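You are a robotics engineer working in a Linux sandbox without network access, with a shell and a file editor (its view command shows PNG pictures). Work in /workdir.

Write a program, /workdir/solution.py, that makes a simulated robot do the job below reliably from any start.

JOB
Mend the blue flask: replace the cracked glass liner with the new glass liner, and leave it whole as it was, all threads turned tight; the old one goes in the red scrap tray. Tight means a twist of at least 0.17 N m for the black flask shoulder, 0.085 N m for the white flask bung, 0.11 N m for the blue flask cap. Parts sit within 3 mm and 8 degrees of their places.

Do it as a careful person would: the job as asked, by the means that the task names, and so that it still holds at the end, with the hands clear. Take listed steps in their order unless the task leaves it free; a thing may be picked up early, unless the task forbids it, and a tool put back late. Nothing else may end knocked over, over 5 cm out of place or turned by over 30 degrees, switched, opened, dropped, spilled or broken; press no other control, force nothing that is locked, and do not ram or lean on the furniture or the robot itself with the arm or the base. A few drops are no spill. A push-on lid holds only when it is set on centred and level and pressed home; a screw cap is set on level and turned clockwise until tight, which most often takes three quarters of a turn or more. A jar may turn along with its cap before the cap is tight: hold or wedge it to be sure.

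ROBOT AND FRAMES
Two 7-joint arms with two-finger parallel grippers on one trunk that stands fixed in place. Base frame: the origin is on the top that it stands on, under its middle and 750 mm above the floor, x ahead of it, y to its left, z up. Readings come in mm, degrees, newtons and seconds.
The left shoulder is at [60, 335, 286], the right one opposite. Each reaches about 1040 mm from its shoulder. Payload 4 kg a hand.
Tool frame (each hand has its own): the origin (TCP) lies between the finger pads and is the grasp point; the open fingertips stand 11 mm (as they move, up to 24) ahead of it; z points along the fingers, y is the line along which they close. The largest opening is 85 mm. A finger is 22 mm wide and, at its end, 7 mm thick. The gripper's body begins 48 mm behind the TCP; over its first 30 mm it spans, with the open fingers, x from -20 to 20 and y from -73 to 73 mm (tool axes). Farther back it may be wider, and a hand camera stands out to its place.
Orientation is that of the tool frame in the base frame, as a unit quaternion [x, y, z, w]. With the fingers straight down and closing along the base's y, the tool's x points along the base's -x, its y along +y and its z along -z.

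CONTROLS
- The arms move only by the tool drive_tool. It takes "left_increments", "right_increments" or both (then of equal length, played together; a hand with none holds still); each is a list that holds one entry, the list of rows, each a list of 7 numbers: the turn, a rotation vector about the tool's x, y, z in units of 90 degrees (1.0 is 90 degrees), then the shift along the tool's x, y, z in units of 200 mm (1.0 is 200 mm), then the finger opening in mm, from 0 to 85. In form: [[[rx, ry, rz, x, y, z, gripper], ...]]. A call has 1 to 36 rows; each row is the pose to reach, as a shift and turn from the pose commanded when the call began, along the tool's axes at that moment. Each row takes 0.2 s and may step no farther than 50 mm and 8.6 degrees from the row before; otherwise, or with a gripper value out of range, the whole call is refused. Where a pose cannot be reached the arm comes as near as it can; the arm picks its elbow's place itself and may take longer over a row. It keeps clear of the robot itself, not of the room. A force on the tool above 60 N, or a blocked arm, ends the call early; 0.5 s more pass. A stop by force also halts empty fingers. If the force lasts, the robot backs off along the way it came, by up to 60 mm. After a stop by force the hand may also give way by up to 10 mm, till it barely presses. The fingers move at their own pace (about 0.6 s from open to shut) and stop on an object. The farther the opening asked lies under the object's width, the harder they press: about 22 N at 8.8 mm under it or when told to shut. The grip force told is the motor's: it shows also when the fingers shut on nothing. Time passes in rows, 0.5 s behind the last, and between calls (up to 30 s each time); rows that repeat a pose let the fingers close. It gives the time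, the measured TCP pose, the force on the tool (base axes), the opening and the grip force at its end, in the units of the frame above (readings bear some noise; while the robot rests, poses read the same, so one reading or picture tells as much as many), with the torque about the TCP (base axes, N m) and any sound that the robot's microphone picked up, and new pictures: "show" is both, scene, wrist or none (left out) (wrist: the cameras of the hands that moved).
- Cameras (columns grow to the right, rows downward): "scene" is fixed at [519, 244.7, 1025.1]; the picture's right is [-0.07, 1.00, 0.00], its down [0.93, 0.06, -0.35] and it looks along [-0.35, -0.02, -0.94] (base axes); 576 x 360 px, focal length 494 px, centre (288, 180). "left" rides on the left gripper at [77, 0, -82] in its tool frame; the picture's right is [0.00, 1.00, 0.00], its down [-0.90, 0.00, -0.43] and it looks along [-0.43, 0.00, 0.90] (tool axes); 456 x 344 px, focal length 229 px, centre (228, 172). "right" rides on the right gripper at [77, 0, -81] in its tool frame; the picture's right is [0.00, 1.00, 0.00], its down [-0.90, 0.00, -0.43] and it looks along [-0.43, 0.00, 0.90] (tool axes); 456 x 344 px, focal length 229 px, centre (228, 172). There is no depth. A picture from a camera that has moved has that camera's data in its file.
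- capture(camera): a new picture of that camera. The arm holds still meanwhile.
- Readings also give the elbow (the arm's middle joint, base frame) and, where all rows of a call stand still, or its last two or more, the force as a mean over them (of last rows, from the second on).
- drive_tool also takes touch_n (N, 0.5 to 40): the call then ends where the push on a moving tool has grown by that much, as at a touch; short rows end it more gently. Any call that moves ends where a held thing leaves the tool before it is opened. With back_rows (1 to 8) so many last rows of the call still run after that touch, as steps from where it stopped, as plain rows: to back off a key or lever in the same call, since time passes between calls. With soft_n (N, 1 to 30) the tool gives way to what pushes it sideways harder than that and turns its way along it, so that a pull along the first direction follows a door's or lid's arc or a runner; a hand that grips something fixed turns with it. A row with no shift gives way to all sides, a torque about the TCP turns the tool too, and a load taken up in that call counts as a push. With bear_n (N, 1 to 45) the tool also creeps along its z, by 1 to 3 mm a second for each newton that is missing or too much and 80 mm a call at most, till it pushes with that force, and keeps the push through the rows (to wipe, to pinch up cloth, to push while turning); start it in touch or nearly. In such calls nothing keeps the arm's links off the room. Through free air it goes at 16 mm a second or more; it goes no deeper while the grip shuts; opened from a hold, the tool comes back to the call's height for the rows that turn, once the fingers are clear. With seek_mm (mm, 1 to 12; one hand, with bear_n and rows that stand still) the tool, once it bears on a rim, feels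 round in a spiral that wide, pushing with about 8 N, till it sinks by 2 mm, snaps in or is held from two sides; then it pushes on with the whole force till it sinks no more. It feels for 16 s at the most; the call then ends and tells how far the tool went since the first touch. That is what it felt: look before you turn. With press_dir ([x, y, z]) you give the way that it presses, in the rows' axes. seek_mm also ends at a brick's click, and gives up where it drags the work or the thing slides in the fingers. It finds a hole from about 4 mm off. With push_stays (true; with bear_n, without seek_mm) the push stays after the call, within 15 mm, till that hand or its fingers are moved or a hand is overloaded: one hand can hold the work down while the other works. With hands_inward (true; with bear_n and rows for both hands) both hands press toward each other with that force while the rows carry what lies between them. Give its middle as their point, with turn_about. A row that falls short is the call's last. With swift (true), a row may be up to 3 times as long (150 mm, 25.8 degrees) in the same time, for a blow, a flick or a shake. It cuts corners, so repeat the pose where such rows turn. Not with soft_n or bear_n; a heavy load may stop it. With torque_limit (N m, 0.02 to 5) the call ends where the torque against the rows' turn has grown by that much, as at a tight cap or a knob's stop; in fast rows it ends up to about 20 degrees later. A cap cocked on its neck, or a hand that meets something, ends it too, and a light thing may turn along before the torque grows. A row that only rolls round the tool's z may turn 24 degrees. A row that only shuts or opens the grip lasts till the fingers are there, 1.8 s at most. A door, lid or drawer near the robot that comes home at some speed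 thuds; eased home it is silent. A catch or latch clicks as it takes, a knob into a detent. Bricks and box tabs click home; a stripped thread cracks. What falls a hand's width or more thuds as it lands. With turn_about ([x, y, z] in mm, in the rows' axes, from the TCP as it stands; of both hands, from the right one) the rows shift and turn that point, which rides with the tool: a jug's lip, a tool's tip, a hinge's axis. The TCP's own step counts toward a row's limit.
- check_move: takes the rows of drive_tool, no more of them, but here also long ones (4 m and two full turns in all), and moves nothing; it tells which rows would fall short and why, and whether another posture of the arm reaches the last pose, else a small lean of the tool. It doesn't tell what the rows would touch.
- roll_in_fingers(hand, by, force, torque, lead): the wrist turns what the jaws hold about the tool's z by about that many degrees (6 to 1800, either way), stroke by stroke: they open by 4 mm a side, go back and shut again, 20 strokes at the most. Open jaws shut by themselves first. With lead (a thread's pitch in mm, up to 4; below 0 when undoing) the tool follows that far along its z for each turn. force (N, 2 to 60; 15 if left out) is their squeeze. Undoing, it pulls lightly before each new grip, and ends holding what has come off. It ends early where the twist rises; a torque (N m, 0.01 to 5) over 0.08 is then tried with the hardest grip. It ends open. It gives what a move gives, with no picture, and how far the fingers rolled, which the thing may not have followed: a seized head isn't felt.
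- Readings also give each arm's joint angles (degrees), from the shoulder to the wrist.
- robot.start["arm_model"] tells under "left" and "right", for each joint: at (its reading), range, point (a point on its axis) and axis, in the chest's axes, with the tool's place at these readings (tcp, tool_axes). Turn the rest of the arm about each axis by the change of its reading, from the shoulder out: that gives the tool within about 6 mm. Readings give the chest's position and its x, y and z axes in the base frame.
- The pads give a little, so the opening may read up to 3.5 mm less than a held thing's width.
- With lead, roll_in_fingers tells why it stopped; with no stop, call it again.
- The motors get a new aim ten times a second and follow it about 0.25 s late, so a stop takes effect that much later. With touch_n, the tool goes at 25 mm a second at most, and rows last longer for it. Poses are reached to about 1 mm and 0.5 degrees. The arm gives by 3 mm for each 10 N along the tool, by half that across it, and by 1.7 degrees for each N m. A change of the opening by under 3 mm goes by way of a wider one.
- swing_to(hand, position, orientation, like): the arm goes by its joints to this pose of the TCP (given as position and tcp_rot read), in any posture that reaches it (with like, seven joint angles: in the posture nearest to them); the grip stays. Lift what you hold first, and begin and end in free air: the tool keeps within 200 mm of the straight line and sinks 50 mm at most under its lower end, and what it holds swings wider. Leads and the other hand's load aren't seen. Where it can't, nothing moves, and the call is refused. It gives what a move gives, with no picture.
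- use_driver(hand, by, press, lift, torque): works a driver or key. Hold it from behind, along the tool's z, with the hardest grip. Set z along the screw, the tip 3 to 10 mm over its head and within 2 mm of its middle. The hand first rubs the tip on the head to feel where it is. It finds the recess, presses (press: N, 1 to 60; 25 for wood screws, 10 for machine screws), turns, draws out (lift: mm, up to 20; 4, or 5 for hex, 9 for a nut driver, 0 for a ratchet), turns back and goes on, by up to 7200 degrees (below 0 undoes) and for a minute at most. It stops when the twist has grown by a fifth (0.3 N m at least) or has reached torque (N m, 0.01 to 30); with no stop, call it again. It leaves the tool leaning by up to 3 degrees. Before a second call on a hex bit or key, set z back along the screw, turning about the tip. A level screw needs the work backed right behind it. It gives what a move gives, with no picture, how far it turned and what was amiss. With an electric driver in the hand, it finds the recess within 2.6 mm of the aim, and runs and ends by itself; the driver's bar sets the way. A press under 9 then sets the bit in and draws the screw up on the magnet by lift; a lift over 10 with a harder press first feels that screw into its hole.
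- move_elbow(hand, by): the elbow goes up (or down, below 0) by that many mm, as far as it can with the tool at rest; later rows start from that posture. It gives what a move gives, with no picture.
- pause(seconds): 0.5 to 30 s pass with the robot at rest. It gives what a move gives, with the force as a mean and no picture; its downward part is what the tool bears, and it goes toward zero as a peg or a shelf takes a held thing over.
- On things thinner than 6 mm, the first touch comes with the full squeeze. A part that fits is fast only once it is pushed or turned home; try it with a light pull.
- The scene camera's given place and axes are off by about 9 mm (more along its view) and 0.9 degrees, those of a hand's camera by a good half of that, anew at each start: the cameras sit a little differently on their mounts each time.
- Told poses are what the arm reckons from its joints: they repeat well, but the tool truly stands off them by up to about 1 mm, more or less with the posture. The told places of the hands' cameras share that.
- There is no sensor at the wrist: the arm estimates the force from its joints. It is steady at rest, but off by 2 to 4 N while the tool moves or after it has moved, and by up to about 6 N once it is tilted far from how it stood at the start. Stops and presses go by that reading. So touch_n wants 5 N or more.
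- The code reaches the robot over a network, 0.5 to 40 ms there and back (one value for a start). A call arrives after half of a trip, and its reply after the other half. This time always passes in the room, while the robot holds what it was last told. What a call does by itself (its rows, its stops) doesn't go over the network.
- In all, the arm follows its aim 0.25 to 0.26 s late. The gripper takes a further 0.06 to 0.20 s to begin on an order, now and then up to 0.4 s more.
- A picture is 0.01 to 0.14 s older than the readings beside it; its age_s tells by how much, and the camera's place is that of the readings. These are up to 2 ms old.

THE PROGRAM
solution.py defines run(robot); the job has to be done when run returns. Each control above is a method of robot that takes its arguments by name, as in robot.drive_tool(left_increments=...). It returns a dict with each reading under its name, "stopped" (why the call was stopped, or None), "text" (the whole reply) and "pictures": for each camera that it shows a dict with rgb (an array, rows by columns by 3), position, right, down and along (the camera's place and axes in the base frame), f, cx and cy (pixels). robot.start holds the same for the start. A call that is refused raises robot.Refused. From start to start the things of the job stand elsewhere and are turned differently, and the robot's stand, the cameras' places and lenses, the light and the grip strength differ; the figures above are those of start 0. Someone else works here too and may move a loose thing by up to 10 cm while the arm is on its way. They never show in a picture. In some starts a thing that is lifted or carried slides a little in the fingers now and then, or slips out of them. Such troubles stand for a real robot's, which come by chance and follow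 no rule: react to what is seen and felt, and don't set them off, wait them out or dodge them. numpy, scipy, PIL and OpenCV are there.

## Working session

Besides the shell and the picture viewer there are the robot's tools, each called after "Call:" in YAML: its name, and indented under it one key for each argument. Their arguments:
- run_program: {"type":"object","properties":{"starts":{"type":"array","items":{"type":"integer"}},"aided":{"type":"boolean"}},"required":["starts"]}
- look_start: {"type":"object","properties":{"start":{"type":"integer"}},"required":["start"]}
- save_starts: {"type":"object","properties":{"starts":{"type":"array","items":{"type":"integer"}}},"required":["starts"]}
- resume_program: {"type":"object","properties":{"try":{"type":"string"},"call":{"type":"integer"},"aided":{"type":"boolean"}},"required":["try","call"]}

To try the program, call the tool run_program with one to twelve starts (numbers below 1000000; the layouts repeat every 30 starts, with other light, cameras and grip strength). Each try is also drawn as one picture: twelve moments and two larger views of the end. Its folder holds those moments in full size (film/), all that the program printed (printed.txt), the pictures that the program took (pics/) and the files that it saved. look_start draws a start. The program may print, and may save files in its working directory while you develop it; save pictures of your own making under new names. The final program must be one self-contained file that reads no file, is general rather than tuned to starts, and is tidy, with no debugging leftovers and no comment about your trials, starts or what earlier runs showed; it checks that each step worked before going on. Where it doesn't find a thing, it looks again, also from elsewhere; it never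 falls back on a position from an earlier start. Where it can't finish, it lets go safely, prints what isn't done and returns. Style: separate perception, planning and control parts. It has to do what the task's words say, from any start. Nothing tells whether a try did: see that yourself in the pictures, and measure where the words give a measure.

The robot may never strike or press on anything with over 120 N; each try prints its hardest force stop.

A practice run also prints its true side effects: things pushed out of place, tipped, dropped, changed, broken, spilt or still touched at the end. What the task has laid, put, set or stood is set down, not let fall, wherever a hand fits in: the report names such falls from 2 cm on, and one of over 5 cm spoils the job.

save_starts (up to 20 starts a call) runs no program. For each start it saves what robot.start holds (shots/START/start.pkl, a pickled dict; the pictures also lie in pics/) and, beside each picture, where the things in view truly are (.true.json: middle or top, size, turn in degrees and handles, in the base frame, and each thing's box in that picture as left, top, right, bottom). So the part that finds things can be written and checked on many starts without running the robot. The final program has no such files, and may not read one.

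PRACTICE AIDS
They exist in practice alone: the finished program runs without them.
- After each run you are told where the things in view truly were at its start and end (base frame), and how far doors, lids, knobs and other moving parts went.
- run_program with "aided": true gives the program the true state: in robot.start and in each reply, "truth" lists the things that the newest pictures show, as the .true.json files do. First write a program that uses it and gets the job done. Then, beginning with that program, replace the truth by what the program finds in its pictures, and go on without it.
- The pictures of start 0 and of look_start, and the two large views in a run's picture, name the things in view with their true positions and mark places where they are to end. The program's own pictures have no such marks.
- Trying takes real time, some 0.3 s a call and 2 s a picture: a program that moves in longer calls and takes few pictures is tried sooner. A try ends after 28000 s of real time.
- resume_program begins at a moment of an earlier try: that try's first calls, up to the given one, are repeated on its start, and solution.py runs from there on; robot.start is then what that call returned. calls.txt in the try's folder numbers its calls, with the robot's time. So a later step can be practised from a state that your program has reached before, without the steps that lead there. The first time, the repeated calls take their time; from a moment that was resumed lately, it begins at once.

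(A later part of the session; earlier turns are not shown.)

```bash
cd /workdir && wc -l src/*.py && cat src/a_base.py src/b_perception.py
```

```text
  134 src/a_base.py
  343 src/b_perception.py
  289 src/c_planning.py
  238 src/d_control.py
  122 src/e_search.py
  365 src/f_job.py
 1491 total
"""Mend the vacuum flask: swap its cracked glass liner for the new one.

The shoulder is unscrewed together with the bung and the cap that sit tight on
it, the three rings are laid aside, the liners are exchanged, and everything
goes back in reverse order.  Lengths are in mm, angles in degrees.
"""
import math
from collections import namedtuple

import cv2
import numpy as np
from scipy import ndimage, optimize
from scipy.spatial import cKDTree
from scipy.spatial.transform import Rotation

# ----------------------------------------------------------------------------
# The parts
# ----------------------------------------------------------------------------

# An upright round part: its colour, its radius and that of its bore, the
# heights of its foot and top, its taper and the bevel of its top edge.
Drum = namedtuple("Drum", "colour radius bore foot top taper bevel", defaults=(0.0, 0.0))

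# The room that something takes up on the bench.
Post = namedtuple("Post", "xy radius top")

# The parts as they sit in the whole flask, which stands in its holder.
CAP = Drum("blue", 30.0, 0.0, 147.0, 195.0, 1.5, 2.5)
SHOULDER = Drum("black", 32.0, 0.0, 120.0, 147.0)
CASE = Drum("blue", 30.0, 27.5, 40.0, 130.0)
LIP_SEAL = Drum("orange", 20.0, 13.0, 158.0, 169.0)
CENTRING_RING = Drum("yellow", 20.0, 17.0, 148.0, 158.0)
BUFFER_RING = Drum("green", 20.0, 17.0, 139.0, 148.0)

LINER_RADIUS, LINER_BODY, LINER_HEIGHT, LINER_SEAT = 26.5, 127.0, 150.0, 16.0
NECK_RADIUS, MOUTH_RADIUS = 16.2, 12.4
NECK_TOP = LINER_SEAT + LINER_HEIGHT
TRAY_RIM, TRAY_FLOOR = 35.0, 4.0

# What the hand carries as one piece: the part by which it is seen, the height of
# its foot in the flask, its radius, how far that foot hangs under the TCP, the
# range of its width between the shut fingers, the opening that passes over it,
# and how far from its axis it is gripped.
Load = namedtuple("Load", "name drum seat radius hang widths opening aside", defaults=(0.0,))
TOP = Load("the flask's top", CAP, SHOULDER.foot, 33.0, 52.0, (56.0, 63.0), 80.0)
SEALS = Load("the pair of upper rings", LIP_SEAL, CENTRING_RING.foot, 20.0, 24.0, (36.0, 42.0), 56.0)
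# The buffer ring is soft: gripped across it squashes flat, by its wall it stays round.
BUFFER = Load("the buffer ring", BUFFER_RING, BUFFER_RING.foot, 28.0, 25.5, (5.0, 27.0), 56.0)
BUFFER_BY_WALL = BUFFER._replace(radius=37.0, hang=28.5, widths=(2.5, 10.0), opening=22.0, aside=16.8)
OLD_LINER = Load("the cracked liner", None, LINER_SEAT, LINER_RADIUS, 151.0, (30.0, 36.0), 56.0)
NEW_LINER = OLD_LINER._replace(name="the new liner")
FLASK, TRAY = "the flask", "the scrap tray"


def lowered(drum, by):
    """The same part, standing so much lower."""
    return drum._replace(foot=drum.foot - by, top=drum.top - by)


def height_of(load):
    return load.drum.top - load.seat if load.drum else LINER_HEIGHT


def span_of(load):
    """The width that the open fingers take up round a load's axis."""
    return load.opening + 2.0 * load.aside


def flask_posts(xy, top):
    """The holder's plate and collar, and what stands in it up to a height."""
    return [Post(xy, 72.0, 12.0), Post(xy, 42.0, CASE.foot), Post(xy, SHOULDER.radius, top)]


def posts_of(load, xy):
    """The room that a load takes up where it is set down."""
    if load.drum:
        return [Post(xy, load.radius, height_of(load))]
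    return [Post(xy, LINER_RADIUS, LINER_BODY + TRAY_FLOOR), Post(xy, NECK_RADIUS, LINER_HEIGHT + TRAY_FLOOR)]


class Failure(Exception):
    """A step could not be done."""


class Slipped(Failure):
    """What the hand carried has left it."""


# ----------------------------------------------------------------------------
# Geometry
# ----------------------------------------------------------------------------

UP = np.array([0.0, 0.0, 1.0])

# A place of the TCP.  The hand camera looks toward `yaw`; `lean` tips the
# fingers that way, about the line along which they close.
Pose = namedtuple("Pose", "point yaw lean", defaults=(0.0,))


def at(xy, z):
    return np.array([xy[0], xy[1], z], float)


def heading(angle):
    return np.array([math.cos(math.radians(angle)), math.sin(math.radians(angle))])


def rotated(vector, angle):
    return vector[0] * heading(angle) + vector[1] * heading(angle + 90.0)


def bearing(vector):
    return math.degrees(math.atan2(vector[1], vector[0]))


def wrapped(angle):
    return (angle + 180.0) % 360.0 - 180.0


def distance(a, b):
    return float(np.linalg.norm(np.asarray(a, float) - np.asarray(b, float)))


def attitude(yaw, lean=0.0):
    """The tool's axes (as columns) for fingers that point down."""
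    turn = Rotation.from_euler("ZY", [yaw, -lean], degrees=True).as_matrix()
    return turn @ np.diag([-1.0, 1.0, -1.0])


def turn_between(a, b):
    """The rotation vector from axes a to axes b, in the axes a."""
    return Rotation.from_matrix(a.T @ b).as_rotvec(degrees=True)


# ----------------------------------------------------------------------------
# Perception
# ----------------------------------------------------------------------------

# Hue, its tolerance and the least saturation of the coloured parts.
PAINTS = {"red": (2.0, 9.0, 0.40), "orange": (21.0, 10.0, 0.42), "yellow": (45.0, 12.0, 0.42),
          "green": (130.0, 35.0, 0.25), "blue": (213.0, 28.0, 0.32)}
# How far a hand camera may sit off its told place: shifts, then turns.
MOUNT_PLAY = np.array([3.5, 3.5, 9.0, 0.4, 0.4, 0.4])


class Lens:
    """How a hand camera truly sits: a shift and a turn in its own axes."""

    def __init__(self):
        self.error = np.zeros(6)


class View:
    """A picture and the camera that took it."""

    def __init__(self, picture, lens=None):
        self.rgb = balanced(np.asarray(picture["rgb"], np.float32))
        self.lens = lens or Lens()
        self.told_place = np.array(picture["position"], float)
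        self.told_axes = Rotation.from_matrix(np.array(
            [picture["right"], picture["down"], picture["along"]], float).T).as_matrix()
        self.focal = picture["f"]
        self.centre = np.array([picture["cx"], picture["cy"]]) - 0.5
        self.shades = {}

    def camera(self, error=None):
        error = self.lens.error if error is None else error
        turn = Rotation.from_rotvec(error[3:], degrees=True).as_matrix()
        return self.told_place + self.told_axes @ error[:3], self.told_axes @ turn

    def project(self, points, error=None):
        place, axes = self.camera(error)
        local = (np.asarray(points, float) - place) @ axes
        depth = np.where(local[..., 2:] > 1.0, local[..., 2:], np.nan)
        return self.centre + self.focal * local[..., :2] / depth

    def sample(self, image, points):
        """The image's values where the points show in it; NaN outside the picture."""
        return picked(image, self.project(points))

    def shade(self, colour):
        """For each pixel, from 0 to 1, how well it has a colour."""
        if colour not in self.shades:
            self.shades[colour] = shade_of(self.rgb, colour).astype(np.float32)
        return self.shades[colour]


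def picked(image, pixels):
    columns, rows = np.nan_to_num(pixels, nan=-9.0).reshape(-1, 2).T
    return ndimage.map_coordinates(image, [rows, columns], order=1, cval=np.nan).reshape(pixels.shape[:-1])


def ramp(values, low, high):
    return np.clip((values - low) / (high - low), 0.0, 1.0)


def balanced(rgb):
    """The picture without its colour cast, going by its greyish pixels."""
    most, least = rgb.max(-1), rgb.min(-1)
    grey = rgb[(most > 50.0) & (most < 215.0) & (least > 0.68 * most)]
    if len(grey) < 500:
        return rgb
    return (rgb / np.median(grey / grey.mean(1, keepdims=True), 0)).clip(0, 255).astype(np.float32)


def shade_of(rgb, colour):
    hue, _, value = np.moveaxis(cv2.cvtColor(rgb, cv2.COLOR_RGB2HSV), -1, 0)
    saturation = np.ptp(rgb, axis=-1) / (value + 10.0)
    if colour == "black":
        return ramp(value, 75.0, 45.0) * ramp(saturation, 0.4, 0.25)
    middle, tolerance, least = PAINTS[colour]
    return (ramp(np.abs(wrapped(hue - middle)), 1.3 * tolerance, 0.8 * tolerance)
            * ramp(saturation, least - 0.08, least + 0.08))


def grid(centre, reach, step):
    """Places on the bench around a centre, as an array of rows by columns by 2."""
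    offsets = [step * np.arange(-(r // step), r // step + 1) for r in np.broadcast_to(reach, 2)]
    return np.stack(np.meshgrid(*offsets, indexing="ij"), -1) + np.asarray(centre, float)[:2]


def raised(places, z):
    return np.concatenate([places, np.full(places.shape[:-1] + (1,), float(z))], -1)


def peak(places, scores):
    best = np.unravel_index(np.argmax(scores), scores.shape)
    return places[best], float(scores[best])


def coloured(view, colour, places, radius, heights, angles=(-50, -25, 0, 25, 50)):
    """The share of a colour on arcs round each place; angles count from the camera's side."""
    toward = view.camera()[0][:2] - places
    toward = toward / (np.linalg.norm(toward, axis=-1, keepdims=True) + 1e-9)
    aside = np.stack([-toward[..., 1], toward[..., 0]], -1)
    shown = [view.sample(view.shade(colour), raised(
        places + radius * (toward * heading(a)[0] + aside * heading(a)[1]), z))
        for z in heights for a in angles]
    return np.nan_to_num(shown).mean(0)


def drum_likeness(view, drum, places):
    """How much the picture shows a part at each place: its colour, and none around it."""
    all_round = range(0, 360, 30)
    face = (drum.radius + drum.bore) / 2 if drum.bore else drum.radius - 7.0
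    top = coloured(view, drum.colour, places, face, [drum.top], all_round)
    side = coloured(view, drum.colour, places, drum.radius, [(drum.foot + 3 * drum.top) / 4])
    around = coloured(view, drum.colour, places, 1.3 * drum.radius, [drum.top], range(90, 271, 30))
    return (0.7 * top + 0.3 * side) * (1.0 - around)


def flask_likeness(view, places):
    """How much the picture shows a blue cap, black band and blue case at each place."""
    band = coloured(view, "black", places, SHOULDER.radius, (128, 139), (-50, 0, 50))
    case = coloured(view, "blue", places, CASE.radius, (55, 80, 100), (-50, 0, 50))
    return drum_likeness(view, CAP, places) * (0.3 + 0.35 * band + 0.35 * case)


def spot_flask(views):
    """The rough place of the whole flask, or None."""
    places = grid((200.0, 50.0), (250.0, 850.0), 6.0)
    place, likeness = peak(places, sum(flask_likeness(view, places) for view in views))
    return place if likeness > 0.2 else None


def outline(view, drum, xy, count=80):
    """A part's silhouette: points relative to its axis, and outward normals in the picture."""
    circle = np.array([heading(angle) for angle in np.arange(0.0, 360.0, 4.0)])
    points = np.vstack([raised(circle * radius, z) for radius, z in (
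        (drum.radius, drum.foot), (drum.radius - drum.taper, drum.top - drum.bevel),
        (drum.radius - drum.taper - drum.bevel, drum.top))])
    pixels = view.project(points + at(xy, 0.0))
    if np.isnan(pixels).any():
        return np.zeros((0, 3)), np.zeros((0, 2))
    hull = cv2.convexHull(pixels.astype(np.float32), returnPoints=False)[:, 0]
    hull = np.append(hull, hull[0])
    sides = np.diff(pixels[hull], axis=0)
    marks = np.concatenate([[0.0], np.cumsum(np.linalg.norm(sides, axis=1))])
    stops = np.linspace(0.0, marks[-1], count, endpoint=False)
    along = sides[np.searchsorted(marks, stops, side="right") - 1]
    return (np.stack([np.interp(stops, marks, column) for column in points[hull].T], 1),
            np.stack([along[:, 1], -along[:, 0]], 1) / np.linalg.norm(along, axis=1, keepdims=True))


def edges(view, drum, xy, reach):
    """Where a part's colour ends near its expected outline: (points, normals, pixels)."""
    points, normals = outline(view, drum, xy)
    steps = np.arange(-reach - 3.0, reach + 3.1, 0.5)
    expected = view.project(points + at(xy, 0.0))
    track = expected[:, None] + steps[:, None] * normals[:, None]
    rgb = np.stack([picked(view.rgb[..., channel], track) for channel in range(3)], -1)
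    shade = picked(view.shade(drum.colour), track)
    slope = np.linalg.norm(np.gradient(rgb, axis=1), axis=-1)[:, 6:-6]
    inside, outside = shade[:, 2:-10], np.maximum(shade[:, 9:-3], shade[:, 12:])
    ending = np.nan_to_num(inside - outside) > 0.6
    rows = np.arange(len(points))
    best = np.argmax(np.nan_to_num(slope) * ending, axis=1).clip(1, slope.shape[1] - 2)
    before, middle, after = (slope[rows, best + k] for k in (-1, 0, 1))
    found = ending[rows, best] & (middle > before) & (middle >= after) & (middle > 4.0)
    between = (after - before)[found] / (4 * middle - 2 * before - 2 * after)[found]
    shift = steps[6:-6][best[found]] + 0.5 * between
    return points[found], normals[found], expected[found] + shift[:, None] * normals[found]


def fit_outline(views, drum, xy, calibrate=False):
    """(xy, the share of the outline that fits).  It can correct the views' lens as well."""
    lens, share = views[0].lens, 0.0
    for reach in (14.0, 8.0, 4.0, 3.0) if calibrate else (7.0, 3.0, 3.0):
        found = [edges(view, drum, xy, reach) for view in views]
        if sum(len(points) for points, _, _ in found) < 12:
            return xy, 0.0

        def misses(values):
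            error = values[2:] if calibrate else None
            return np.concatenate([
                ((view.project(points + at(values, 0.0), error) - pixels) * normals).sum(1)
                for view, (points, normals, pixels) in zip(views, found)])

        def cost(values):
            robust = np.log1p((misses(values) / (0.2 * reach)) ** 2) ** 0.5 * np.sign(misses(values))
            return np.append(robust, values[2:] / MOUNT_PLAY if calibrate else [])

        values = optimize.least_squares(cost, np.append(xy, lens.error if calibrate else [])).x
        xy, share = values[:2], np.sum(np.abs(misses(values)) < 1.2) / (80.0 * len(views))
        if calibrate:
            lens.error = values[2:]
    return xy, float(share)


def locate(views, drum, around, reach):
    """The exact place of a coloured part near a place, or None."""
    places = grid(around, reach, 1.5 if drum.bore else 4.0)
    xy, likeness = peak(places, sum(drum_likeness(view, drum, places) for view in views))
    if likeness < 0.4:
        return None
    xy, share = fit_outline(views, drum, xy)
    return xy if share > 0.3 else None


def mouth_likeness(view, places, top):
    """How much the picture shows a liner's mouth, a light ring round a hole, at each place."""
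    step = places[1, 0, 0] - places[0, 0, 0]
    light = view.sample(np.log(view.rgb.mean(-1) + 25.0), raised(places, top))
    slopes = np.nan_to_num([ndimage.gaussian_filter(light, 0.7 / step, order=order) / step
                            for order in ((1, 0), (0, 1))])
    x, y = (slopes / np.hypot(np.hypot(*slopes), 0.05)).astype(np.float32)
    offsets = grid((0.0, 0.0), NECK_RADIUS + 3.0, step)
    radius = np.linalg.norm(offsets, axis=-1)
    u, v = np.moveaxis(offsets, -1, 0) / np.maximum(radius, step)

    def on_circle(size, *terms):
        weights = np.exp(-0.5 * ((radius - size) / 0.6) ** 2)
        return sum(cv2.filter2D(field, -1, (kernel * weights / weights.sum()).astype(np.float32),
                                borderType=cv2.BORDER_CONSTANT) for field, kernel in terms)

    def edge_on(size):
        return on_circle(size, (x * x - y * y, u * u - v * v), (x * y, 4 * u * v))

    brighter = on_circle(MOUTH_RADIUS, (x, u), (y, v))
    return (edge_on(MOUTH_RADIUS) + edge_on(NECK_RADIUS) + brighter) / 3.0


def spot_liner(views, around, reach, elsewhere, clutter):
    """The rough place of a liner that stands on the open bench, clear of some posts, or None."""
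    places = grid(around, reach, 1.0)
    votes = ndimage.uniform_filter(sum(
        ndimage.maximum_filter(ramp(mouth_likeness(view, places, LINER_HEIGHT), 0.3, 0.6), 5)
        for view in views), 3)
    for post in elsewhere:
        votes[np.linalg.norm(places - post.xy, axis=-1) < post.radius + LINER_RADIUS - 5.0] = 0.0
    for _ in range(8):
        place, count = peak(places, votes)
        if count < 1.3:
            break
        near = clutter[np.linalg.norm(clutter[:, :2] - place, axis=1) < 60.0]
        if np.sum((2.0 * near[:, 2]) ** 2 * (near[:, 3] > 60.0)) < 0.5 * math.pi * 60.0 ** 2:
            return place
        votes[np.linalg.norm(places - place, axis=-1) < 20.0] = 0.0
    return None


def locate_mouth(view, top, around, reach):
    """The exact place of a liner's mouth at a height, or None."""
    places = grid(around, reach + 25.0, 0.25)
    near = np.linalg.norm(places - around, axis=-1) <= reach
    place, likeness = peak(places, mouth_likeness(view, places, top) * near)
    return place if likeness > 0.4 else None


def crossing(sightings):
    """One place from (view, place) pairs, which err alike along their lines of sight."""
    rows = [np.column_stack([np.eye(2), heading(bearing(place - view.camera()[0][:2]))])
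            for view, place in sightings]
    places = [place for _, place in sightings]
    return np.linalg.lstsq(np.vstack(rows + [[0.0, 0.0, 0.15]]), np.append(places, 0.0), rcond=None)[0][:2]


def locate_load(view, load, around, reach):
    """The exact place of a load that stands on the bench, or None."""
    if load.drum:
        return locate([view], lowered(load.drum, load.seat), around, reach)
    return locate_mouth(view, LINER_HEIGHT, around, reach)


def ring_seated(view, ring, axis):
    """Whether a ring shows at its height on the liner's neck."""
    heights = ring.foot + 3.0, ring.top - 3.0
    return coloured(view, ring.colour, axis, ring.radius, heights, (-30, -15, 0, 15, 30)) > 0.4


def tray_floor(views, around, reach):
    """(places, depth): how far each place lies inside the red tray, in mm."""
    places = grid(around, reach, 3.0)
    depth = np.zeros(places.shape[:2])
    for view in views:
        red = cv2.morphologyEx(np.uint8(view.shade("red") > 0.5), cv2.MORPH_OPEN, np.ones((5, 5)))
        outlines = cv2.findContours(red, cv2.RETR_EXTERNAL, cv2.CHAIN_APPROX_SIMPLE)[0]
        if not outlines:
            continue
        largest = max(map(cv2.contourArea, outlines))
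        pieces = [piece for piece in outlines if cv2.contourArea(piece) >= 0.2 * largest]
        whole = cv2.fillConvexPoly(np.zeros(red.shape, np.float32), cv2.convexHull(np.vstack(pieces)), 1.0)
        inside = np.all([view.sample(whole, raised(places, z)) > 0.5 for z in (0.0, TRAY_RIM)], 0)
        if red.sum() > 0.4 * whole.sum():
            depth = np.maximum(depth, 3.0 * ndimage.distance_transform_edt(np.pad(inside, 1))[1:-1, 1:-1])
    return places, depth


def spot_tray(views, around, reach):
    """The place where a liner stands farthest from the tray's walls, or None."""
    places, depth = tray_floor(views, around, reach)
    if depth.max() < LINER_RADIUS + 15.0:
        return None
    return places[depth >= depth.max() - 4.0].mean(0)


def robot_mask(view, capsules):
    """The pixels that the camera's own fingers or other parts of the robot may cover."""
    mask = np.zeros(view.rgb.shape[:2], np.uint8)
    mask[int(0.62 * len(mask)):] = 1
    place, axes = view.camera()
    for begin, end, radius in capsules:
        for point in np.linspace(begin, end, 20):
            depth = (point - place) @ axes[:, 2]
            if depth > 30.0:
                size = 1.15 * radius * view.focal * distance(point, place) ** 0.5 / depth ** 1.5
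                cv2.circle(mask, view.project(point).astype(int).tolist(), int(size), 1, -1)
    return mask > 0


def bare_bench(view, capsules):
    """For each pixel, whether it shows the plain grey bench."""
    smooth = cv2.GaussianBlur(view.rgb, (0, 0), 1.2)
    light = smooth.mean(-1)
    plain = ((np.ptp(smooth, axis=-1) < 0.10 * light + 3.0) & (light > 45.0)
             & (ndimage.morphological_gradient(light, 5) < 0.12 * light + 2.0)
             & ~robot_mask(view, capsules))
    usual = np.median(light[plain]) if plain.any() else 0.0
    return (plain & (light > 0.55 * usual) & (light < 1.45 * usual)).astype(np.float32)


def clutter_of(views, capsules):
    """What stands on the bench or was not seen, as rows of x, y, radius and height.

    A point is empty where the bench or the tray shows through it in two pictures.
    """
    step, levels = 12.0, np.arange(0.0, 300.0, 12.0)
    places = grid((230.0, 0.0), (330.0, 1050.0), step)
    clear = np.zeros(levels.shape + places.shape[:2])
    for view in views:
        bench = bare_bench(view, capsules)
        low = np.maximum(bench, view.shade("red"))
        clear += [view.sample(low if z > TRAY_RIM else bench, raised(places, z)) > 0.5 for z in levels]
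    clear[-1] = 2
    heights = levels[np.argmax(clear >= 2, 0)]
    return np.column_stack([places[heights > 0], np.full(np.sum(heights > 0), step / 2),
                            heights[heights > 0]])
```

```bash
cd /workdir && cat src/c_planning.py src/d_control.py
```

```text
# ----------------------------------------------------------------------------
# Planning
# ----------------------------------------------------------------------------

UPPER_ARM, FOREARM, WRIST_TO_TCP = 420.8, 314.4, 309.5
FOLDED, STRETCHED = 252.0, 728.0        # shoulder to wrist
WRIST_BEND = 112.0
# The wrist's roll runs out where the hand camera is toward the arm's own foot,
# so a yaw is counted from the bearing of the arm and kept within this range.
ROLL_RANGE = (-310.0, -50.0)
SAFE_GAP = 6.0
SHUT, WIDE = 0.0, 85.0
# Heights of the TCP: over the flask, with a liner in the hand, and over everything.
CRUISE, HOIST, ALOFT = 235.0, 330.0, 420.0

MAST = [((0, 0, 0), (0, 0, 80), 48), ((-80, 0, 105), (50, 0, 105), 30),
        ((-10, 0, 110), (-165, 0, 730), 24)]
MAST_RING = Post(np.array([-45.0, 0.0]), 60.0, 0.0)     # looks much like a liner's mouth

# An upright line on which a hand works, and the things that it may come near there.
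Stand = namedtuple("Stand", "xy heights opening ignore", defaults=((),))


def height_to_carry(load):
    """The height of the TCP at which a load passes over the open flask."""
    return min(HOIST, max(CRUISE, 200.0 + load.hang)) if load else CRUISE


def hand_spheres(point, axes, opening, load=None):
    """The hand and what hangs from it, as (centres, radii)."""
    fingers = [(0, side * y, z, radius) for side in (-1, 1) for y, z, radius in (
        (opening / 2 + 2, 8, 11), (opening / 2 + 10, -18, 16), (opening / 4 + 36, -58, 24))]
    body = [(0, 0, -100, 44), (-22, 0, -115, 34), (0, 0, -150, 42), (0, 0, -200, 42),
            (0, 0, -255, 48), (0, 0, -310, 52)]
    cameras = [(82, 0, -100, 25), (58, 28, -163, 24), (58, -28, -163, 24)]
    spheres = np.array(fingers + body + cameras, float)
    centres, radii = point + spheres[:, :3] @ axes.T, spheres[:, 3]
    drops = np.arange(load.hang - load.radius, 0.0, -25.0) if load else np.zeros(0)
    return (np.vstack([centres, point - drops[:, None] * UP]),
            np.append(radii, [load.radius for _ in drops]))


def gap_to_capsules(centres, radii, capsules):
    a, b, thick = (np.array(column, float) for column in zip(*capsules))
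    line, offset = b - a, centres[:, None] - a
    part = np.clip((offset * line).sum(-1) / np.maximum((line * line).sum(-1), 1e-9), 0, 1)
    gaps = np.linalg.norm(offset - part[..., None] * line, axis=-1) - thick - radii[:, None]
    return float(gaps.min())


def gap_to_posts(centres, radii, posts):
    """posts: rows of x, y, radius and height of things that stand on the bench."""
    if not len(posts):
        return math.inf
    aside = np.linalg.norm(centres[:, None, :2] - posts[:, :2], axis=-1) - posts[:, 2]
    above = centres[:, None, 2] - posts[:, 3]
    gaps = np.where(aside > 0, np.hypot(aside, np.maximum(above, 0)), np.maximum(aside, above))
    return float((gaps - radii[:, None]).min())


def longest_run(values, passes):
    """The longest unbroken run of values that pass a test."""
    runs, count = ndimage.label([passes(value) for value in values])
    return values[runs == 1 + np.argmax(np.bincount(runs)[1:])] if count else values[:0]


class Arm:
    """What one arm can reach, with its elbow held high."""

    def __init__(self, side, start):
        model = start["arm_model"][side]
        self.outward = 1.0 if side == "left" else -1.0
        self.foot = (np.array(model["point"][0]) + start["chest position"])[:2]
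        self.shoulder = at(self.foot, model["point"][1][2] + start["chest position"][2])

    def bearing(self, xy):
        return bearing(np.asarray(xy)[:2] - self.foot)

    def yaws(self, xy, step=10.0):
        """The yaws that the wrist allows over a place."""
        return self.bearing(xy) + np.arange(ROLL_RANGE[0], ROLL_RANGE[1] + 1, step)

    def rest(self):
        """A pose high up and out of the other arm's way."""
        direction = 45.0 * self.outward
        return Pose(at(self.foot + 280.0 * heading(direction), 450.0), direction - 180.0)

    def elbow(self, wrist):
        line = wrist - self.shoulder
        span = np.clip(np.linalg.norm(line), FOLDED - 40, STRETCHED)
        along = line / np.linalg.norm(line)
        across = UP - along * along[2]
        across /= max(np.linalg.norm(across), 1e-6)
        ahead = (UPPER_ARM ** 2 - FOREARM ** 2 + span ** 2) / (2 * span)
        return self.shoulder + along * ahead + across * math.sqrt(UPPER_ARM ** 2 - ahead ** 2)

    def slack(self, point, axes):
        """How far a pose lies inside the arm's reach; below 0 it is outside."""
        wrist = point - WRIST_TO_TCP * axes[:, 2]
        span = distance(wrist, self.shoulder)
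        forearm = wrist - self.elbow(wrist)
        bend = math.degrees(math.acos(np.clip(forearm @ axes[:, 2] / np.linalg.norm(forearm), -1, 1)))
        return min(span - FOLDED, STRETCHED - span, 3.0 * (WRIST_BEND - bend))

    def eased(self, pose):
        """(point, axes) of a pose, tipped toward or away from the arm just enough to be in reach."""
        axes = attitude(pose.yaw, pose.lean)
        hinge = at(heading(self.bearing(pose.point) + 90.0), 0.0)
        for angle in sorted(np.arange(-30.0, 30.1, 0.5), key=abs):
            tipped = Rotation.from_rotvec(angle * hinge, degrees=True).as_matrix() @ axes
            if self.slack(pose.point, tipped) >= 0:
                return pose.point, tipped
        return pose.point, axes

    def links(self, pose):
        """Upper arm, forearm and hand as capsules."""
        wrist = at(pose.point, pose.point[2] + WRIST_TO_TCP)
        elbow = self.elbow(wrist)
        return [(self.shoulder, elbow, 46.0), (elbow, wrist, 50.0), (wrist, pose.point, 90.0)]


class Planner:
    """Chooses arms, grips, places and paths among the things that are known to be there."""

    def __init__(self, start):
        self.arms = {side: Arm(side, start) for side in ("left", "right")}
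        self.resting = {side: arm.links(arm.rest()) for side, arm in self.arms.items()}
        self.fixtures = MAST + [(at(arm.foot, 0.0), arm.shoulder, 50.0) for arm in self.arms.values()]
        self.things = {}
        self.clutter = np.zeros((0, 4))

    def place_of(self, name):
        return self.things[name][0].xy

    def posts(self, ignore=()):
        return [post for name, group in self.things.items() if name not in ignore for post in group]

    def sides_by_distance(self, xy):
        return sorted(self.arms, key=lambda side: distance(self.arms[side].foot, xy))

    def take_clutter(self, clutter):
        """Keep the clutter that is none of the known things."""
        for post in self.posts() + [Post(np.array(foot[:2]), size + 20.0, 0.0) for foot, _, size in self.fixtures]:
            clutter = clutter[np.linalg.norm(clutter[:, :2] - post.xy, axis=1) > post.radius + 10.0]
        self.clutter = clutter

    def gap(self, side, point, axes, opening, ignore=(), load=None):
        """The least gap from the hand to the robot and the known things, the other arm at rest."""
        centres, radii = hand_spheres(point, axes, opening, load)
        robot = self.fixtures + self.resting["right" if side == "left" else "left"]
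        posts = np.reshape([(*post.xy, post.radius, post.top) for post in self.posts(ignore)], (-1, 4))
        return min(gap_to_capsules(centres, radii, robot), gap_to_posts(centres, radii, posts))

    def room(self, point, axes, opening, load=None):
        """The least gap from the hand to the clutter."""
        near = np.abs(self.clutter[:, :2] - point[:2]).max(1) < 170.0
        return gap_to_posts(*hand_spheres(point, axes, opening, load), self.clutter[near])

    def grade(self, side, stand, yaw, lean=0.0):
        """The lesser of slack and spare gap at a stand; below 0 it cannot be worked."""
        axes = attitude(yaw, lean)
        return min(min(self.arms[side].slack(at(stand.xy, z), axes),
                       self.gap(side, at(stand.xy, z), axes, stand.opening, stand.ignore) - SAFE_GAP)
                   for z in stand.heights)

    def best_yaw(self, side, stand, lean=0.0):
        """(grade, room, yaw) for the yaw that leaves the hand most space at a stand."""
        arm, lowest = self.arms[side], at(stand.xy, min(stand.heights))
        options = [(self.grade(side, stand, yaw, lean),
                    self.room(lowest, attitude(yaw, lean), stand.opening), yaw)
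                   for yaw in arm.yaws(stand.xy)]
        return max(options, key=lambda option: (
            option[0] >= 0, 2.0 * min(option[0], 30.0) + min(option[1], 30.0)
            - 0.05 * abs(option[2] - arm.bearing(stand.xy) + 180.0)))

    def yaw_at(self, side, stand, lean=0.0):
        grade, _, yaw = self.best_yaw(side, stand, lean)
        if grade < -SAFE_GAP:
            raise Failure(f"the {side} hand has no room to work at {np.round(stand.xy)}")
        return yaw

    def stroke(self, side, stand, widest=120.0):
        """(low, high): the yaws between which a hand turns a thread, or None."""
        arm = self.arms[side]
        yaws = longest_run(arm.yaws(stand.xy, 5.0), lambda yaw: self.grade(side, stand, yaw) >= 0)[1:-1]
        if len(yaws) < 7:
            return None
        half = min(yaws[-1] - yaws[0], widest) / 2
        middle = np.clip(arm.bearing(stand.xy) - 180.0, yaws[0] + half, yaws[-1] - half)
        return middle - half, middle + half

    def turner(self, stand):
        """The side that turns a thread most easily."""
        def ease(side):
            stroke = self.stroke(side, stand)
            if stroke is None:
                return -math.inf
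            slack = self.arms[side].slack(at(stand.xy, min(stand.heights)), attitude(stroke[0]))
            return stroke[1] - stroke[0] + 2.0 * min(slack, 50.0)

        side = max(self.sides_by_distance(stand.xy), key=ease)
        if ease(side) == -math.inf:
            raise Failure("no hand can turn the flask's top")
        return side

    def carrier(self, sides, load, *stands):
        """(side, lean) for a hand that works at all the stands with one lean."""
        options = [(min(30.0, *(self.best_yaw(side, stand, lean)[0] for stand in stands)), side, lean)
                   for side in sides for lean in ((0.0,) if load.drum else (0.0, 8.0, 16.0, 24.0))]
        grade, side, lean = max(options, key=lambda option: (option[0] >= 0, option[0] - 1.3 * option[2]))
        if grade < -SAFE_GAP:
            raise Failure(f"no hand can carry {load.name} from where it is")
        return side, lean

    def parking(self, side, load, near):
        """A free place on the bench where a hand can set a load down, or None."""
        arm = self.arms[side]
        places = grid(near, 560.0, 14.0).reshape(-1, 2)
        spans = np.linalg.norm(places - arm.foot, axis=1)
        places = places[(spans > 275.0) & (spans < 660.0) & (places[:, 0] > arm.foot[0])]
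        free = cKDTree(self.clutter[:, :2]).query(places)[0]
        cost = np.linalg.norm(places - near, axis=1) - 2.0 * np.minimum(free, 100.0)
        for post in self.posts():
            apart = np.linalg.norm(places - post.xy, axis=1)
            free = np.minimum(free, apart - max(post.radius, 45.0))
        if NEW_LINER.name in self.things:
            cost -= 1.5 * np.minimum(np.linalg.norm(places - self.place_of(NEW_LINER.name), axis=1), 220.0)
        for xy in places[free > 55.0][np.argsort(cost[free > 55.0])][:60]:
            grade, room, _ = self.best_yaw(side, Stand(xy, (load.hang, 120.0), load.opening))
            if grade >= 10.0 and room >= 10.0:
                return xy
        return None

    def viewpoints(self, side, xy, z):
        """Three poses from which a hand sees a place from different sides, or none."""
        arm = self.arms[side]

        def free(pose):
            point, axes = arm.eased(pose)
            return (arm.slack(point, axes) >= 0 and axes[2, 2] < -0.95
                    and self.gap(side, point, axes, WIDE) >= SAFE_GAP)

        for ahead in (0.0, 30.0, 60.0, 90.0):
            point = at(xy + (ahead, 0.0), z)
            yaws = longest_run(arm.yaws(point), lambda yaw: free(Pose(point, yaw)))
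            if len(yaws) >= 8:
                return [Pose(point, yaw) for yaw in np.linspace(yaws[0], yaws[-1], 3)]
        return []

    def lookouts(self, side, xy):
        """High poses that overlook an arm's part of the bench, the nearest to a place first."""
        arm = self.arms[side]
        poses = [Pose(at(arm.foot + radius * heading(direction), ALOFT), direction - 180.0 + roll)
                 for direction in range(-70, 71, 35) for radius, roll in ((260.0, 0.0), (340.0, 70.0))]
        return sorted((pose for pose in poses
                       if self.grade(side, Stand(pose.point[:2], (ALOFT,), WIDE), pose.yaw) >= 0),
                      key=lambda pose: distance(pose.point[:2], xy))

    def path(self, side, begin, end, height, opening, ignore=(), load=None):
        """Poses that rise to a height, cross over and sink again."""
        arm = self.arms[side]
        keep_off = min(230.0, *(distance(pose.point[:2], arm.foot) for pose in (begin, end)))
        rolls = [pose.yaw - arm.bearing(pose.point) for pose in (begin, end)]

        def on_the_way(part, turning, level, bulge):
            first, last = (at(pose.point, max(level, pose.point[2])) for pose in (begin, end))
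            point = first + part * (last - first) + (bulge * math.sin(math.pi * part), 0.0, 0.0)
            stretch = max(1.0, keep_off / distance(point[:2], arm.foot))
            point = at(arm.foot + (point[:2] - arm.foot) * stretch, point[2])
            return Pose(point, arm.bearing(point) + np.interp(part, turning, rolls),
                        np.interp(part, turning, (begin.lean, end.lean)))

        def crowding(poses):
            spots = [arm.eased(pose) for pose in poses]
            return sum(3.0 * max(0.0, 20.0 - self.gap(side, *spot, opening, ignore, load))
                       + max(0.0, -self.room(*spot, opening, load)) for spot in spots)

        best = None
        for level, bulge in ((height, 0.0), (height, 50.0), (height, 110.0), (max(height, HOIST), 0.0)):
            for turning in ((0.0, 1.0), (0.0, 0.1), (0.9, 1.0), (0.4, 0.6)):
                parts = np.union1d(np.linspace(0.0, 1.0, 11), np.linspace(*turning, 9))
                poses = [on_the_way(part, turning, level, bulge) for part in parts]
                cost = crowding(poses) / len(poses)
                if cost == 0.0:
                    return poses + [end]
                cost += 0.02 * (bulge + level - height) + 0.5 * (turning != (0.0, 1.0))
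                if best is None or cost < best[0]:
                    best = cost, poses
        return best[1] + [end]
# ----------------------------------------------------------------------------
# Control
# ----------------------------------------------------------------------------

MAX_CALLS = 1500
MAX_ROWS, ROW_SHIFT, ROW_TURN = 36, 40.0, 8.0


class Link:
    """The calls to the robot and its latest readings."""

    def __init__(self, robot):
        self.robot = robot
        self.readings = dict(robot.start)
        self.calls_left = MAX_CALLS

    def call(self, name, **arguments):
        self.calls_left -= 1
        if self.calls_left < 0:
            raise Failure("the job takes far too long")
        try:
            reply = getattr(self.robot, name)(**arguments)
        except self.robot.Refused as refusal:
            raise Failure(f"the robot refused {name}: {refusal}") from None
        self.readings.update(reply)
        return reply

    def look(self, camera, lens=None):
        return View(self.call("capture", camera=camera)["pictures"][camera], lens)


class Hand:
    """Moves one hand.  `pose` is where it is meant to be; rows count from `aim`."""

    def __init__(self, link, planner, side):
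        self.link, self.planner, self.side = link, planner, side
        self.arm = planner.arms[side]
        self.lens = Lens()
        self.opening, self.load, self.at_rest = WIDE, None, False
        self.offset = np.zeros(2)       # from the TCP to the axis of the load, at yaw 0
        self.aim, self.pose = (self.point, self.axes), Pose(self.point, self.yaw)

    def reading(self, name):
        return self.link.readings[f"{self.side}_{name}"]

    @property
    def point(self):
        return np.array(self.reading("position"), float)

    @property
    def axes(self):
        return Rotation.from_quat(self.reading("tcp_rot")).as_matrix()

    @property
    def yaw(self):
        """The measured yaw, counted as the wrist has wound it."""
        wound = self.arm.bearing(self.point) - self.arm.outward * self.reading("joint angles")[6] - 180.0
        return wound + wrapped(bearing(self.axes[:, 1]) - 90.0 - wound)

    def take_reading(self):
        """Go on from where the hand is measured to be."""
        self.aim, self.pose = (self.point, self.axes), Pose(self.point, self.yaw, self.pose.lean)

    def over(self, xy, z):
        """The pose that brings the load's axis, or else the TCP, over a place."""
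        return self.pose._replace(point=at(xy - rotated(self.offset, self.pose.yaw), z))

    def holds(self, load):
        return load.widths[0] <= self.reading("grip_width") <= load.widths[1] and self.opening == SHUT

    def check_load(self):
        if self.load and not self.holds(self.load):
            lost, self.load = self.load, None
            raise Slipped(f"{lost.name} slipped out of the fingers")

    def look(self):
        return self.link.look(self.side, self.lens)

    def look_from(self, pose):
        self.travel(pose, min(pose.point[2], HOIST))
        return self.look()

    # -- rows

    def play(self, rows, **options):
        """Run rows of a turn (degrees) and a shift (mm); gives the reason if they were cut short."""
        self.at_rest = False
        rows = [[*map(float, np.divide(turn, 90.0)), *map(float, np.divide(shift, 200.0)), self.opening]
                for turn, shift in rows]
        stopped = self.link.call("drive_tool", **{f"{self.side}_increments": [rows]}, **options)["stopped"]
        if stopped:
            self.take_reading()
        return stopped

    def stay(self, rows=1, **options):
        return self.play([(np.zeros(3), np.zeros(3))] * rows, **options)

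    def move(self, poses, step=ROW_SHIFT, **options):
        """Run through poses on straight lines; gives the reason if that was cut short."""
        spots = stepped(self.aim, [self.arm.eased(pose) for pose in poses], step)
        while spots:
            point, axes = self.aim
            rows = [(turn_between(axes, to), axes.T @ (place - point)) for place, to in spots]
            count = next((k for k, row in enumerate(rows) if np.linalg.norm(row[0]) > 170.0), len(rows))
            count = min(count, MAX_ROWS)
            stopped = self.play(rows[:count], **options)
            if stopped:
                return stopped
            self.aim, spots = spots[count - 1], spots[count:]
        self.pose = poses[-1]
        return None

    # -- moves in free air

    def follow(self, route, tolerance=1.0, step=ROW_SHIFT):
        """Follow the poses that route() gives, and make sure that the last one is reached."""
        for _ in range(4):
            poses = route()
            stopped = self.move(poses + poses[-1:], step)
            self.check_load()
            if not stopped:
                return self.settle(tolerance)
            if "left the tool" not in stopped:
                break
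        raise Failure(f"the {self.side} arm is held up on its way: {stopped}")

    def settle(self, tolerance):
        """Make up for the miss of the last move; for only a part of it where it is small."""
        point, axes = self.aim
        for _ in range(5):
            shift, turn = self.point - point, turn_between(axes, self.axes)
            if np.linalg.norm(shift * (1.0, 1.0, 0.6)) <= tolerance and np.linalg.norm(turn) <= tolerance + 0.3:
                return
            part = 0.6 if np.linalg.norm(shift) < 1.5 else 1.0
            self.aim = point + part * shift, axes @ Rotation.from_rotvec(part * turn, degrees=True).as_matrix()
            self.move([self.pose] * 2)
        if distance(self.point, point) > tolerance + 3.0:
            self.take_reading()
            raise Failure(f"the {self.side} hand does not get to {point.round()}")

    def go(self, pose, tolerance=1.0, step=ROW_SHIFT):
        self.follow(lambda: [pose], tolerance, step)

    def rise(self, z, step=ROW_SHIFT):
        self.go(self.pose._replace(point=at(self.pose.point, z)), 2.5, step)

    def travel(self, pose, height, ignore=(), tolerance=2.5):
        """Go to a pose by way of a safe height, and arrive with the elbow up."""
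        opening = max(self.opening, self.reading("grip_width"))
        self.follow(lambda: self.planner.path(self.side, self.pose, pose, height, opening, ignore, self.load),
                    tolerance)
        sag = self.arm.elbow(self.point - WRIST_TO_TCP * self.axes[:, 2])[2] - self.reading("elbow")[2]
        if sag > 40.0:
            self.link.call("move_elbow", hand=self.side, by=float(sag))
            self.settle(tolerance)

    def rest(self):
        """Fold the arm out of the way."""
        if not self.at_rest:
            self.travel(self.arm.rest(), 380.0, tolerance=5.0)
            self.at_rest = True

    # -- moves in touch

    def lower(self, z, step, expected=None, touch=7.0):
        """Sink to a height; gives the height at which something was met, or None.

        A touch away from the expected height counts once it is felt a second time.
        """
        def above(height):
            return line._replace(point=at(line.point, height))

        line, met = self.pose, expected
        for _ in range(6):
            stopped = self.move([above(z)], step, touch_n=touch)
            self.check_load()
            if not stopped:
                return None
            self.pose = above(self.point[2])
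            if "left the tool" in stopped:
                continue
            if met is not None and abs(self.point[2] - met) < 2.0:
                break
            met = self.point[2]
            self.move([above(met + 4.0)], 4.0)
            step = min(step, 2.0)
        return self.pose.point[2]

    def grip(self, opening):
        self.opening, self.load, self.offset = float(opening), None, np.zeros(2)
        if self.stay():
            self.stay()

    def take(self, load, xy=None):
        """Shut the fingers on a load that stands at a place; tells whether they hold it."""
        self.grip(SHUT)
        if self.holds(load):
            ahead = 0.0 if xy is None else (xy - self.point[:2]) @ heading(self.pose.yaw)
            self.load, self.offset = load, np.array([ahead, -load.aside])
        return self.load is not None

    def twist(self, by, push, step=12.0, **options):
        """Turn anticlockwise about the upright tool while it pushes; gives the reason of a stop."""
        turns = np.linspace(0.0, -by, math.ceil(abs(by) / step) + 1)[1:] if by else np.zeros(7)
        stopped = self.play([((0.0, 0.0, turn), np.zeros(3)) for turn in turns], bear_n=push, **options)
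        self.take_reading()
        return stopped

    def bear(self, push):
        self.twist(0.0, push)

    def let_go(self, opening):
        """Ease off a push, then open the fingers."""
        if self.reading("wrist_force")[2] > 12.0:
            self.bear(3.0)
        self.grip(opening)

    def roll(self, yaw):
        """Raise the open hand a little and turn it about the upright tool."""
        by = yaw - self.pose.yaw
        turns = np.linspace(0.0, -by, math.ceil(abs(by) / 20.0) + 1)
        self.play([((0.0, 0.0, turn), (0.0, 0.0, -8.0)) for turn in turns])
        self.take_reading()


def stepped(origin, spots, step):
    """(point, axes) along straight lines through spots, no two farther apart than a row."""
    rows = []
    for point, axes in spots:
        turn = turn_between(origin[1], axes)
        count = max(1, math.ceil(distance(point, origin[0]) / step), math.ceil(np.linalg.norm(turn) / ROW_TURN))
        rows += [(origin[0] + part * (point - origin[0]),
                  origin[1] @ Rotation.from_rotvec(part * turn, degrees=True).as_matrix())
                 for part in np.arange(1, count + 1) / count]
        origin = point, axes
    return rows
```

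```bash
cd /workdir && cat src/e_search.py
```

```text
# ----------------------------------------------------------------------------
# Looking for things
# ----------------------------------------------------------------------------

class Scout:
    """Moves the cameras about, and tells the planner what they have found."""

    def __init__(self, link, planner):
        self.link, self.planner = link, planner
        self.hands = {side: Hand(link, planner, side) for side in planner.arms}
        self.flask_axis = {}        # as each hand has measured it
        self.overview = []

    def hand(self, side):
        """A hand to work with, once the other one is out of its way."""
        for other in self.hands.values():
            if other.side != side:
                other.rest()
        return self.hands[side]

    def search(self, what, spot, views, near, sides):
        """Add pictures from one place after another until spot(views) finds something."""
        found = spot(views) if views else None
        for side in sides:
            for pose in self.planner.lookouts(side, near):
                if found is not None:
                    return found
                views.append(self.hand(side).look_from(pose))
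                found = spot(views)
        if found is None:
            raise Failure(f"{what} is nowhere to be seen")
        return found

    def survey(self):
        """Find the flask, the new liner and the tray, and map the rest of the bench."""
        views = [View(self.link.readings["pictures"]["scene"])]
        for hand in sorted(self.hands.values(), key=lambda hand: -hand.arm.outward * hand.point[1]):
            hand.rest()
        views.append(self.link.look("scene"))
        xy = self.search(FLASK, spot_flask, views, (0.0, 0.0), list(self.hands))
        self.planner.things[FLASK] = flask_posts(xy, CAP.top)
        for side in self.planner.sides_by_distance(xy):
            self.study_flask(side)
        if not self.flask_axis:
            raise Failure("the flask cannot be made out from close by")
        xy = self.planner.place_of(FLASK)
        self.find_new_liner(self.overview, xy, (250.0, 480.0))
        self.find_tray(self.overview, xy, (250.0, 520.0), list(self.flask_axis))
        self.map_clutter()

    def study_flask(self, side):
        """Measure the flask's axis from all round, and with it how the hand's camera sits."""
        xy, views = self.planner.place_of(FLASK), []
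        for z, order in ((HOIST, 1), (CRUISE, -1)):
            for pose in self.planner.viewpoints(side, xy, z)[::order]:
                views.append(self.hand(side).look_from(pose))
            if not views:
                return
            places = grid(xy, 110.0, 4.0)
            xy, _ = peak(places, sum(drum_likeness(view, CAP, places) for view in views))
            xy, share = fit_outline(views, CAP, xy, calibrate=True)
            if share < 0.25:
                return
            self.planner.things[FLASK] = flask_posts(xy, CAP.top)
        self.flask_axis[side] = xy
        self.overview += views

    def sight_mouth(self, hand, xy, top):
        """The place of a liner's mouth as a hand sees it from several sides, or None."""
        poses = self.planner.viewpoints(hand.side, xy, CRUISE)
        sightings = []
        for pose in poses[::1 if poses and hand.pose.yaw < poses[1].yaw else -1]:
            view = hand.look_from(pose)
            place = locate_mouth(view, top, xy, 14.0)
            if place is not None:
                sightings.append((view, place))
        return crossing(sightings) if len(sightings) >= 2 else None

    def measure_neck(self, hand):
        """Take the flask's axis anew: the case has some play in its holder."""
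        xy = self.sight_mouth(hand, self.flask_axis[hand.side], NECK_TOP)
        if xy is None:
            raise Failure("the liner's mouth is not to be seen in the flask")
        self.flask_axis[hand.side] = xy

    def map_clutter(self):
        self.planner.take_clutter(clutter_of(self.overview, self.planner.fixtures))

    def find_new_liner(self, views, near, reach):
        def spot(views):
            elsewhere = self.planner.posts([NEW_LINER.name]) + [MAST_RING]
            return spot_liner(views, near, reach, elsewhere, clutter_of(views, self.planner.fixtures))

        sides = [side for side in self.planner.sides_by_distance(near) if side in self.flask_axis]
        self.planner.things[NEW_LINER.name] = posts_of(
            NEW_LINER, self.search(NEW_LINER.name, spot, views, near, sides))

    def find_tray(self, views, near, reach, sides):
        xy = self.search(TRAY, lambda views: spot_tray(views, near, reach), views, near, sides)
        self.planner.things[TRAY] = posts_of(OLD_LINER, xy)

    def find_again(self, hand, load):
        """Look for a load that is no longer where it was."""
        near = self.planner.place_of(load.name)
        views = [hand.look_from(pose) for pose in self.planner.viewpoints(hand.side, near, HOIST)]
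        if load.drum is None:
            return self.find_new_liner(views, near, 200.0)
        drum = lowered(load.drum, load.seat)
        self.planner.things[load.name] = posts_of(load, self.search(
            load.name, lambda views: locate(views[-3:], drum, near, 200.0), views, near, [hand.side]))

    def find_parking(self, side, load):
        """Pick a free place on the bench for a load, and keep it free."""
        def spot(_):
            self.map_clutter()
            return self.planner.parking(side, load, near)

        near = self.planner.place_of(FLASK)
        self.planner.things[load.name] = posts_of(
            load, self.search(f"a free place for {load.name}", spot, self.overview, near, [side]))
```

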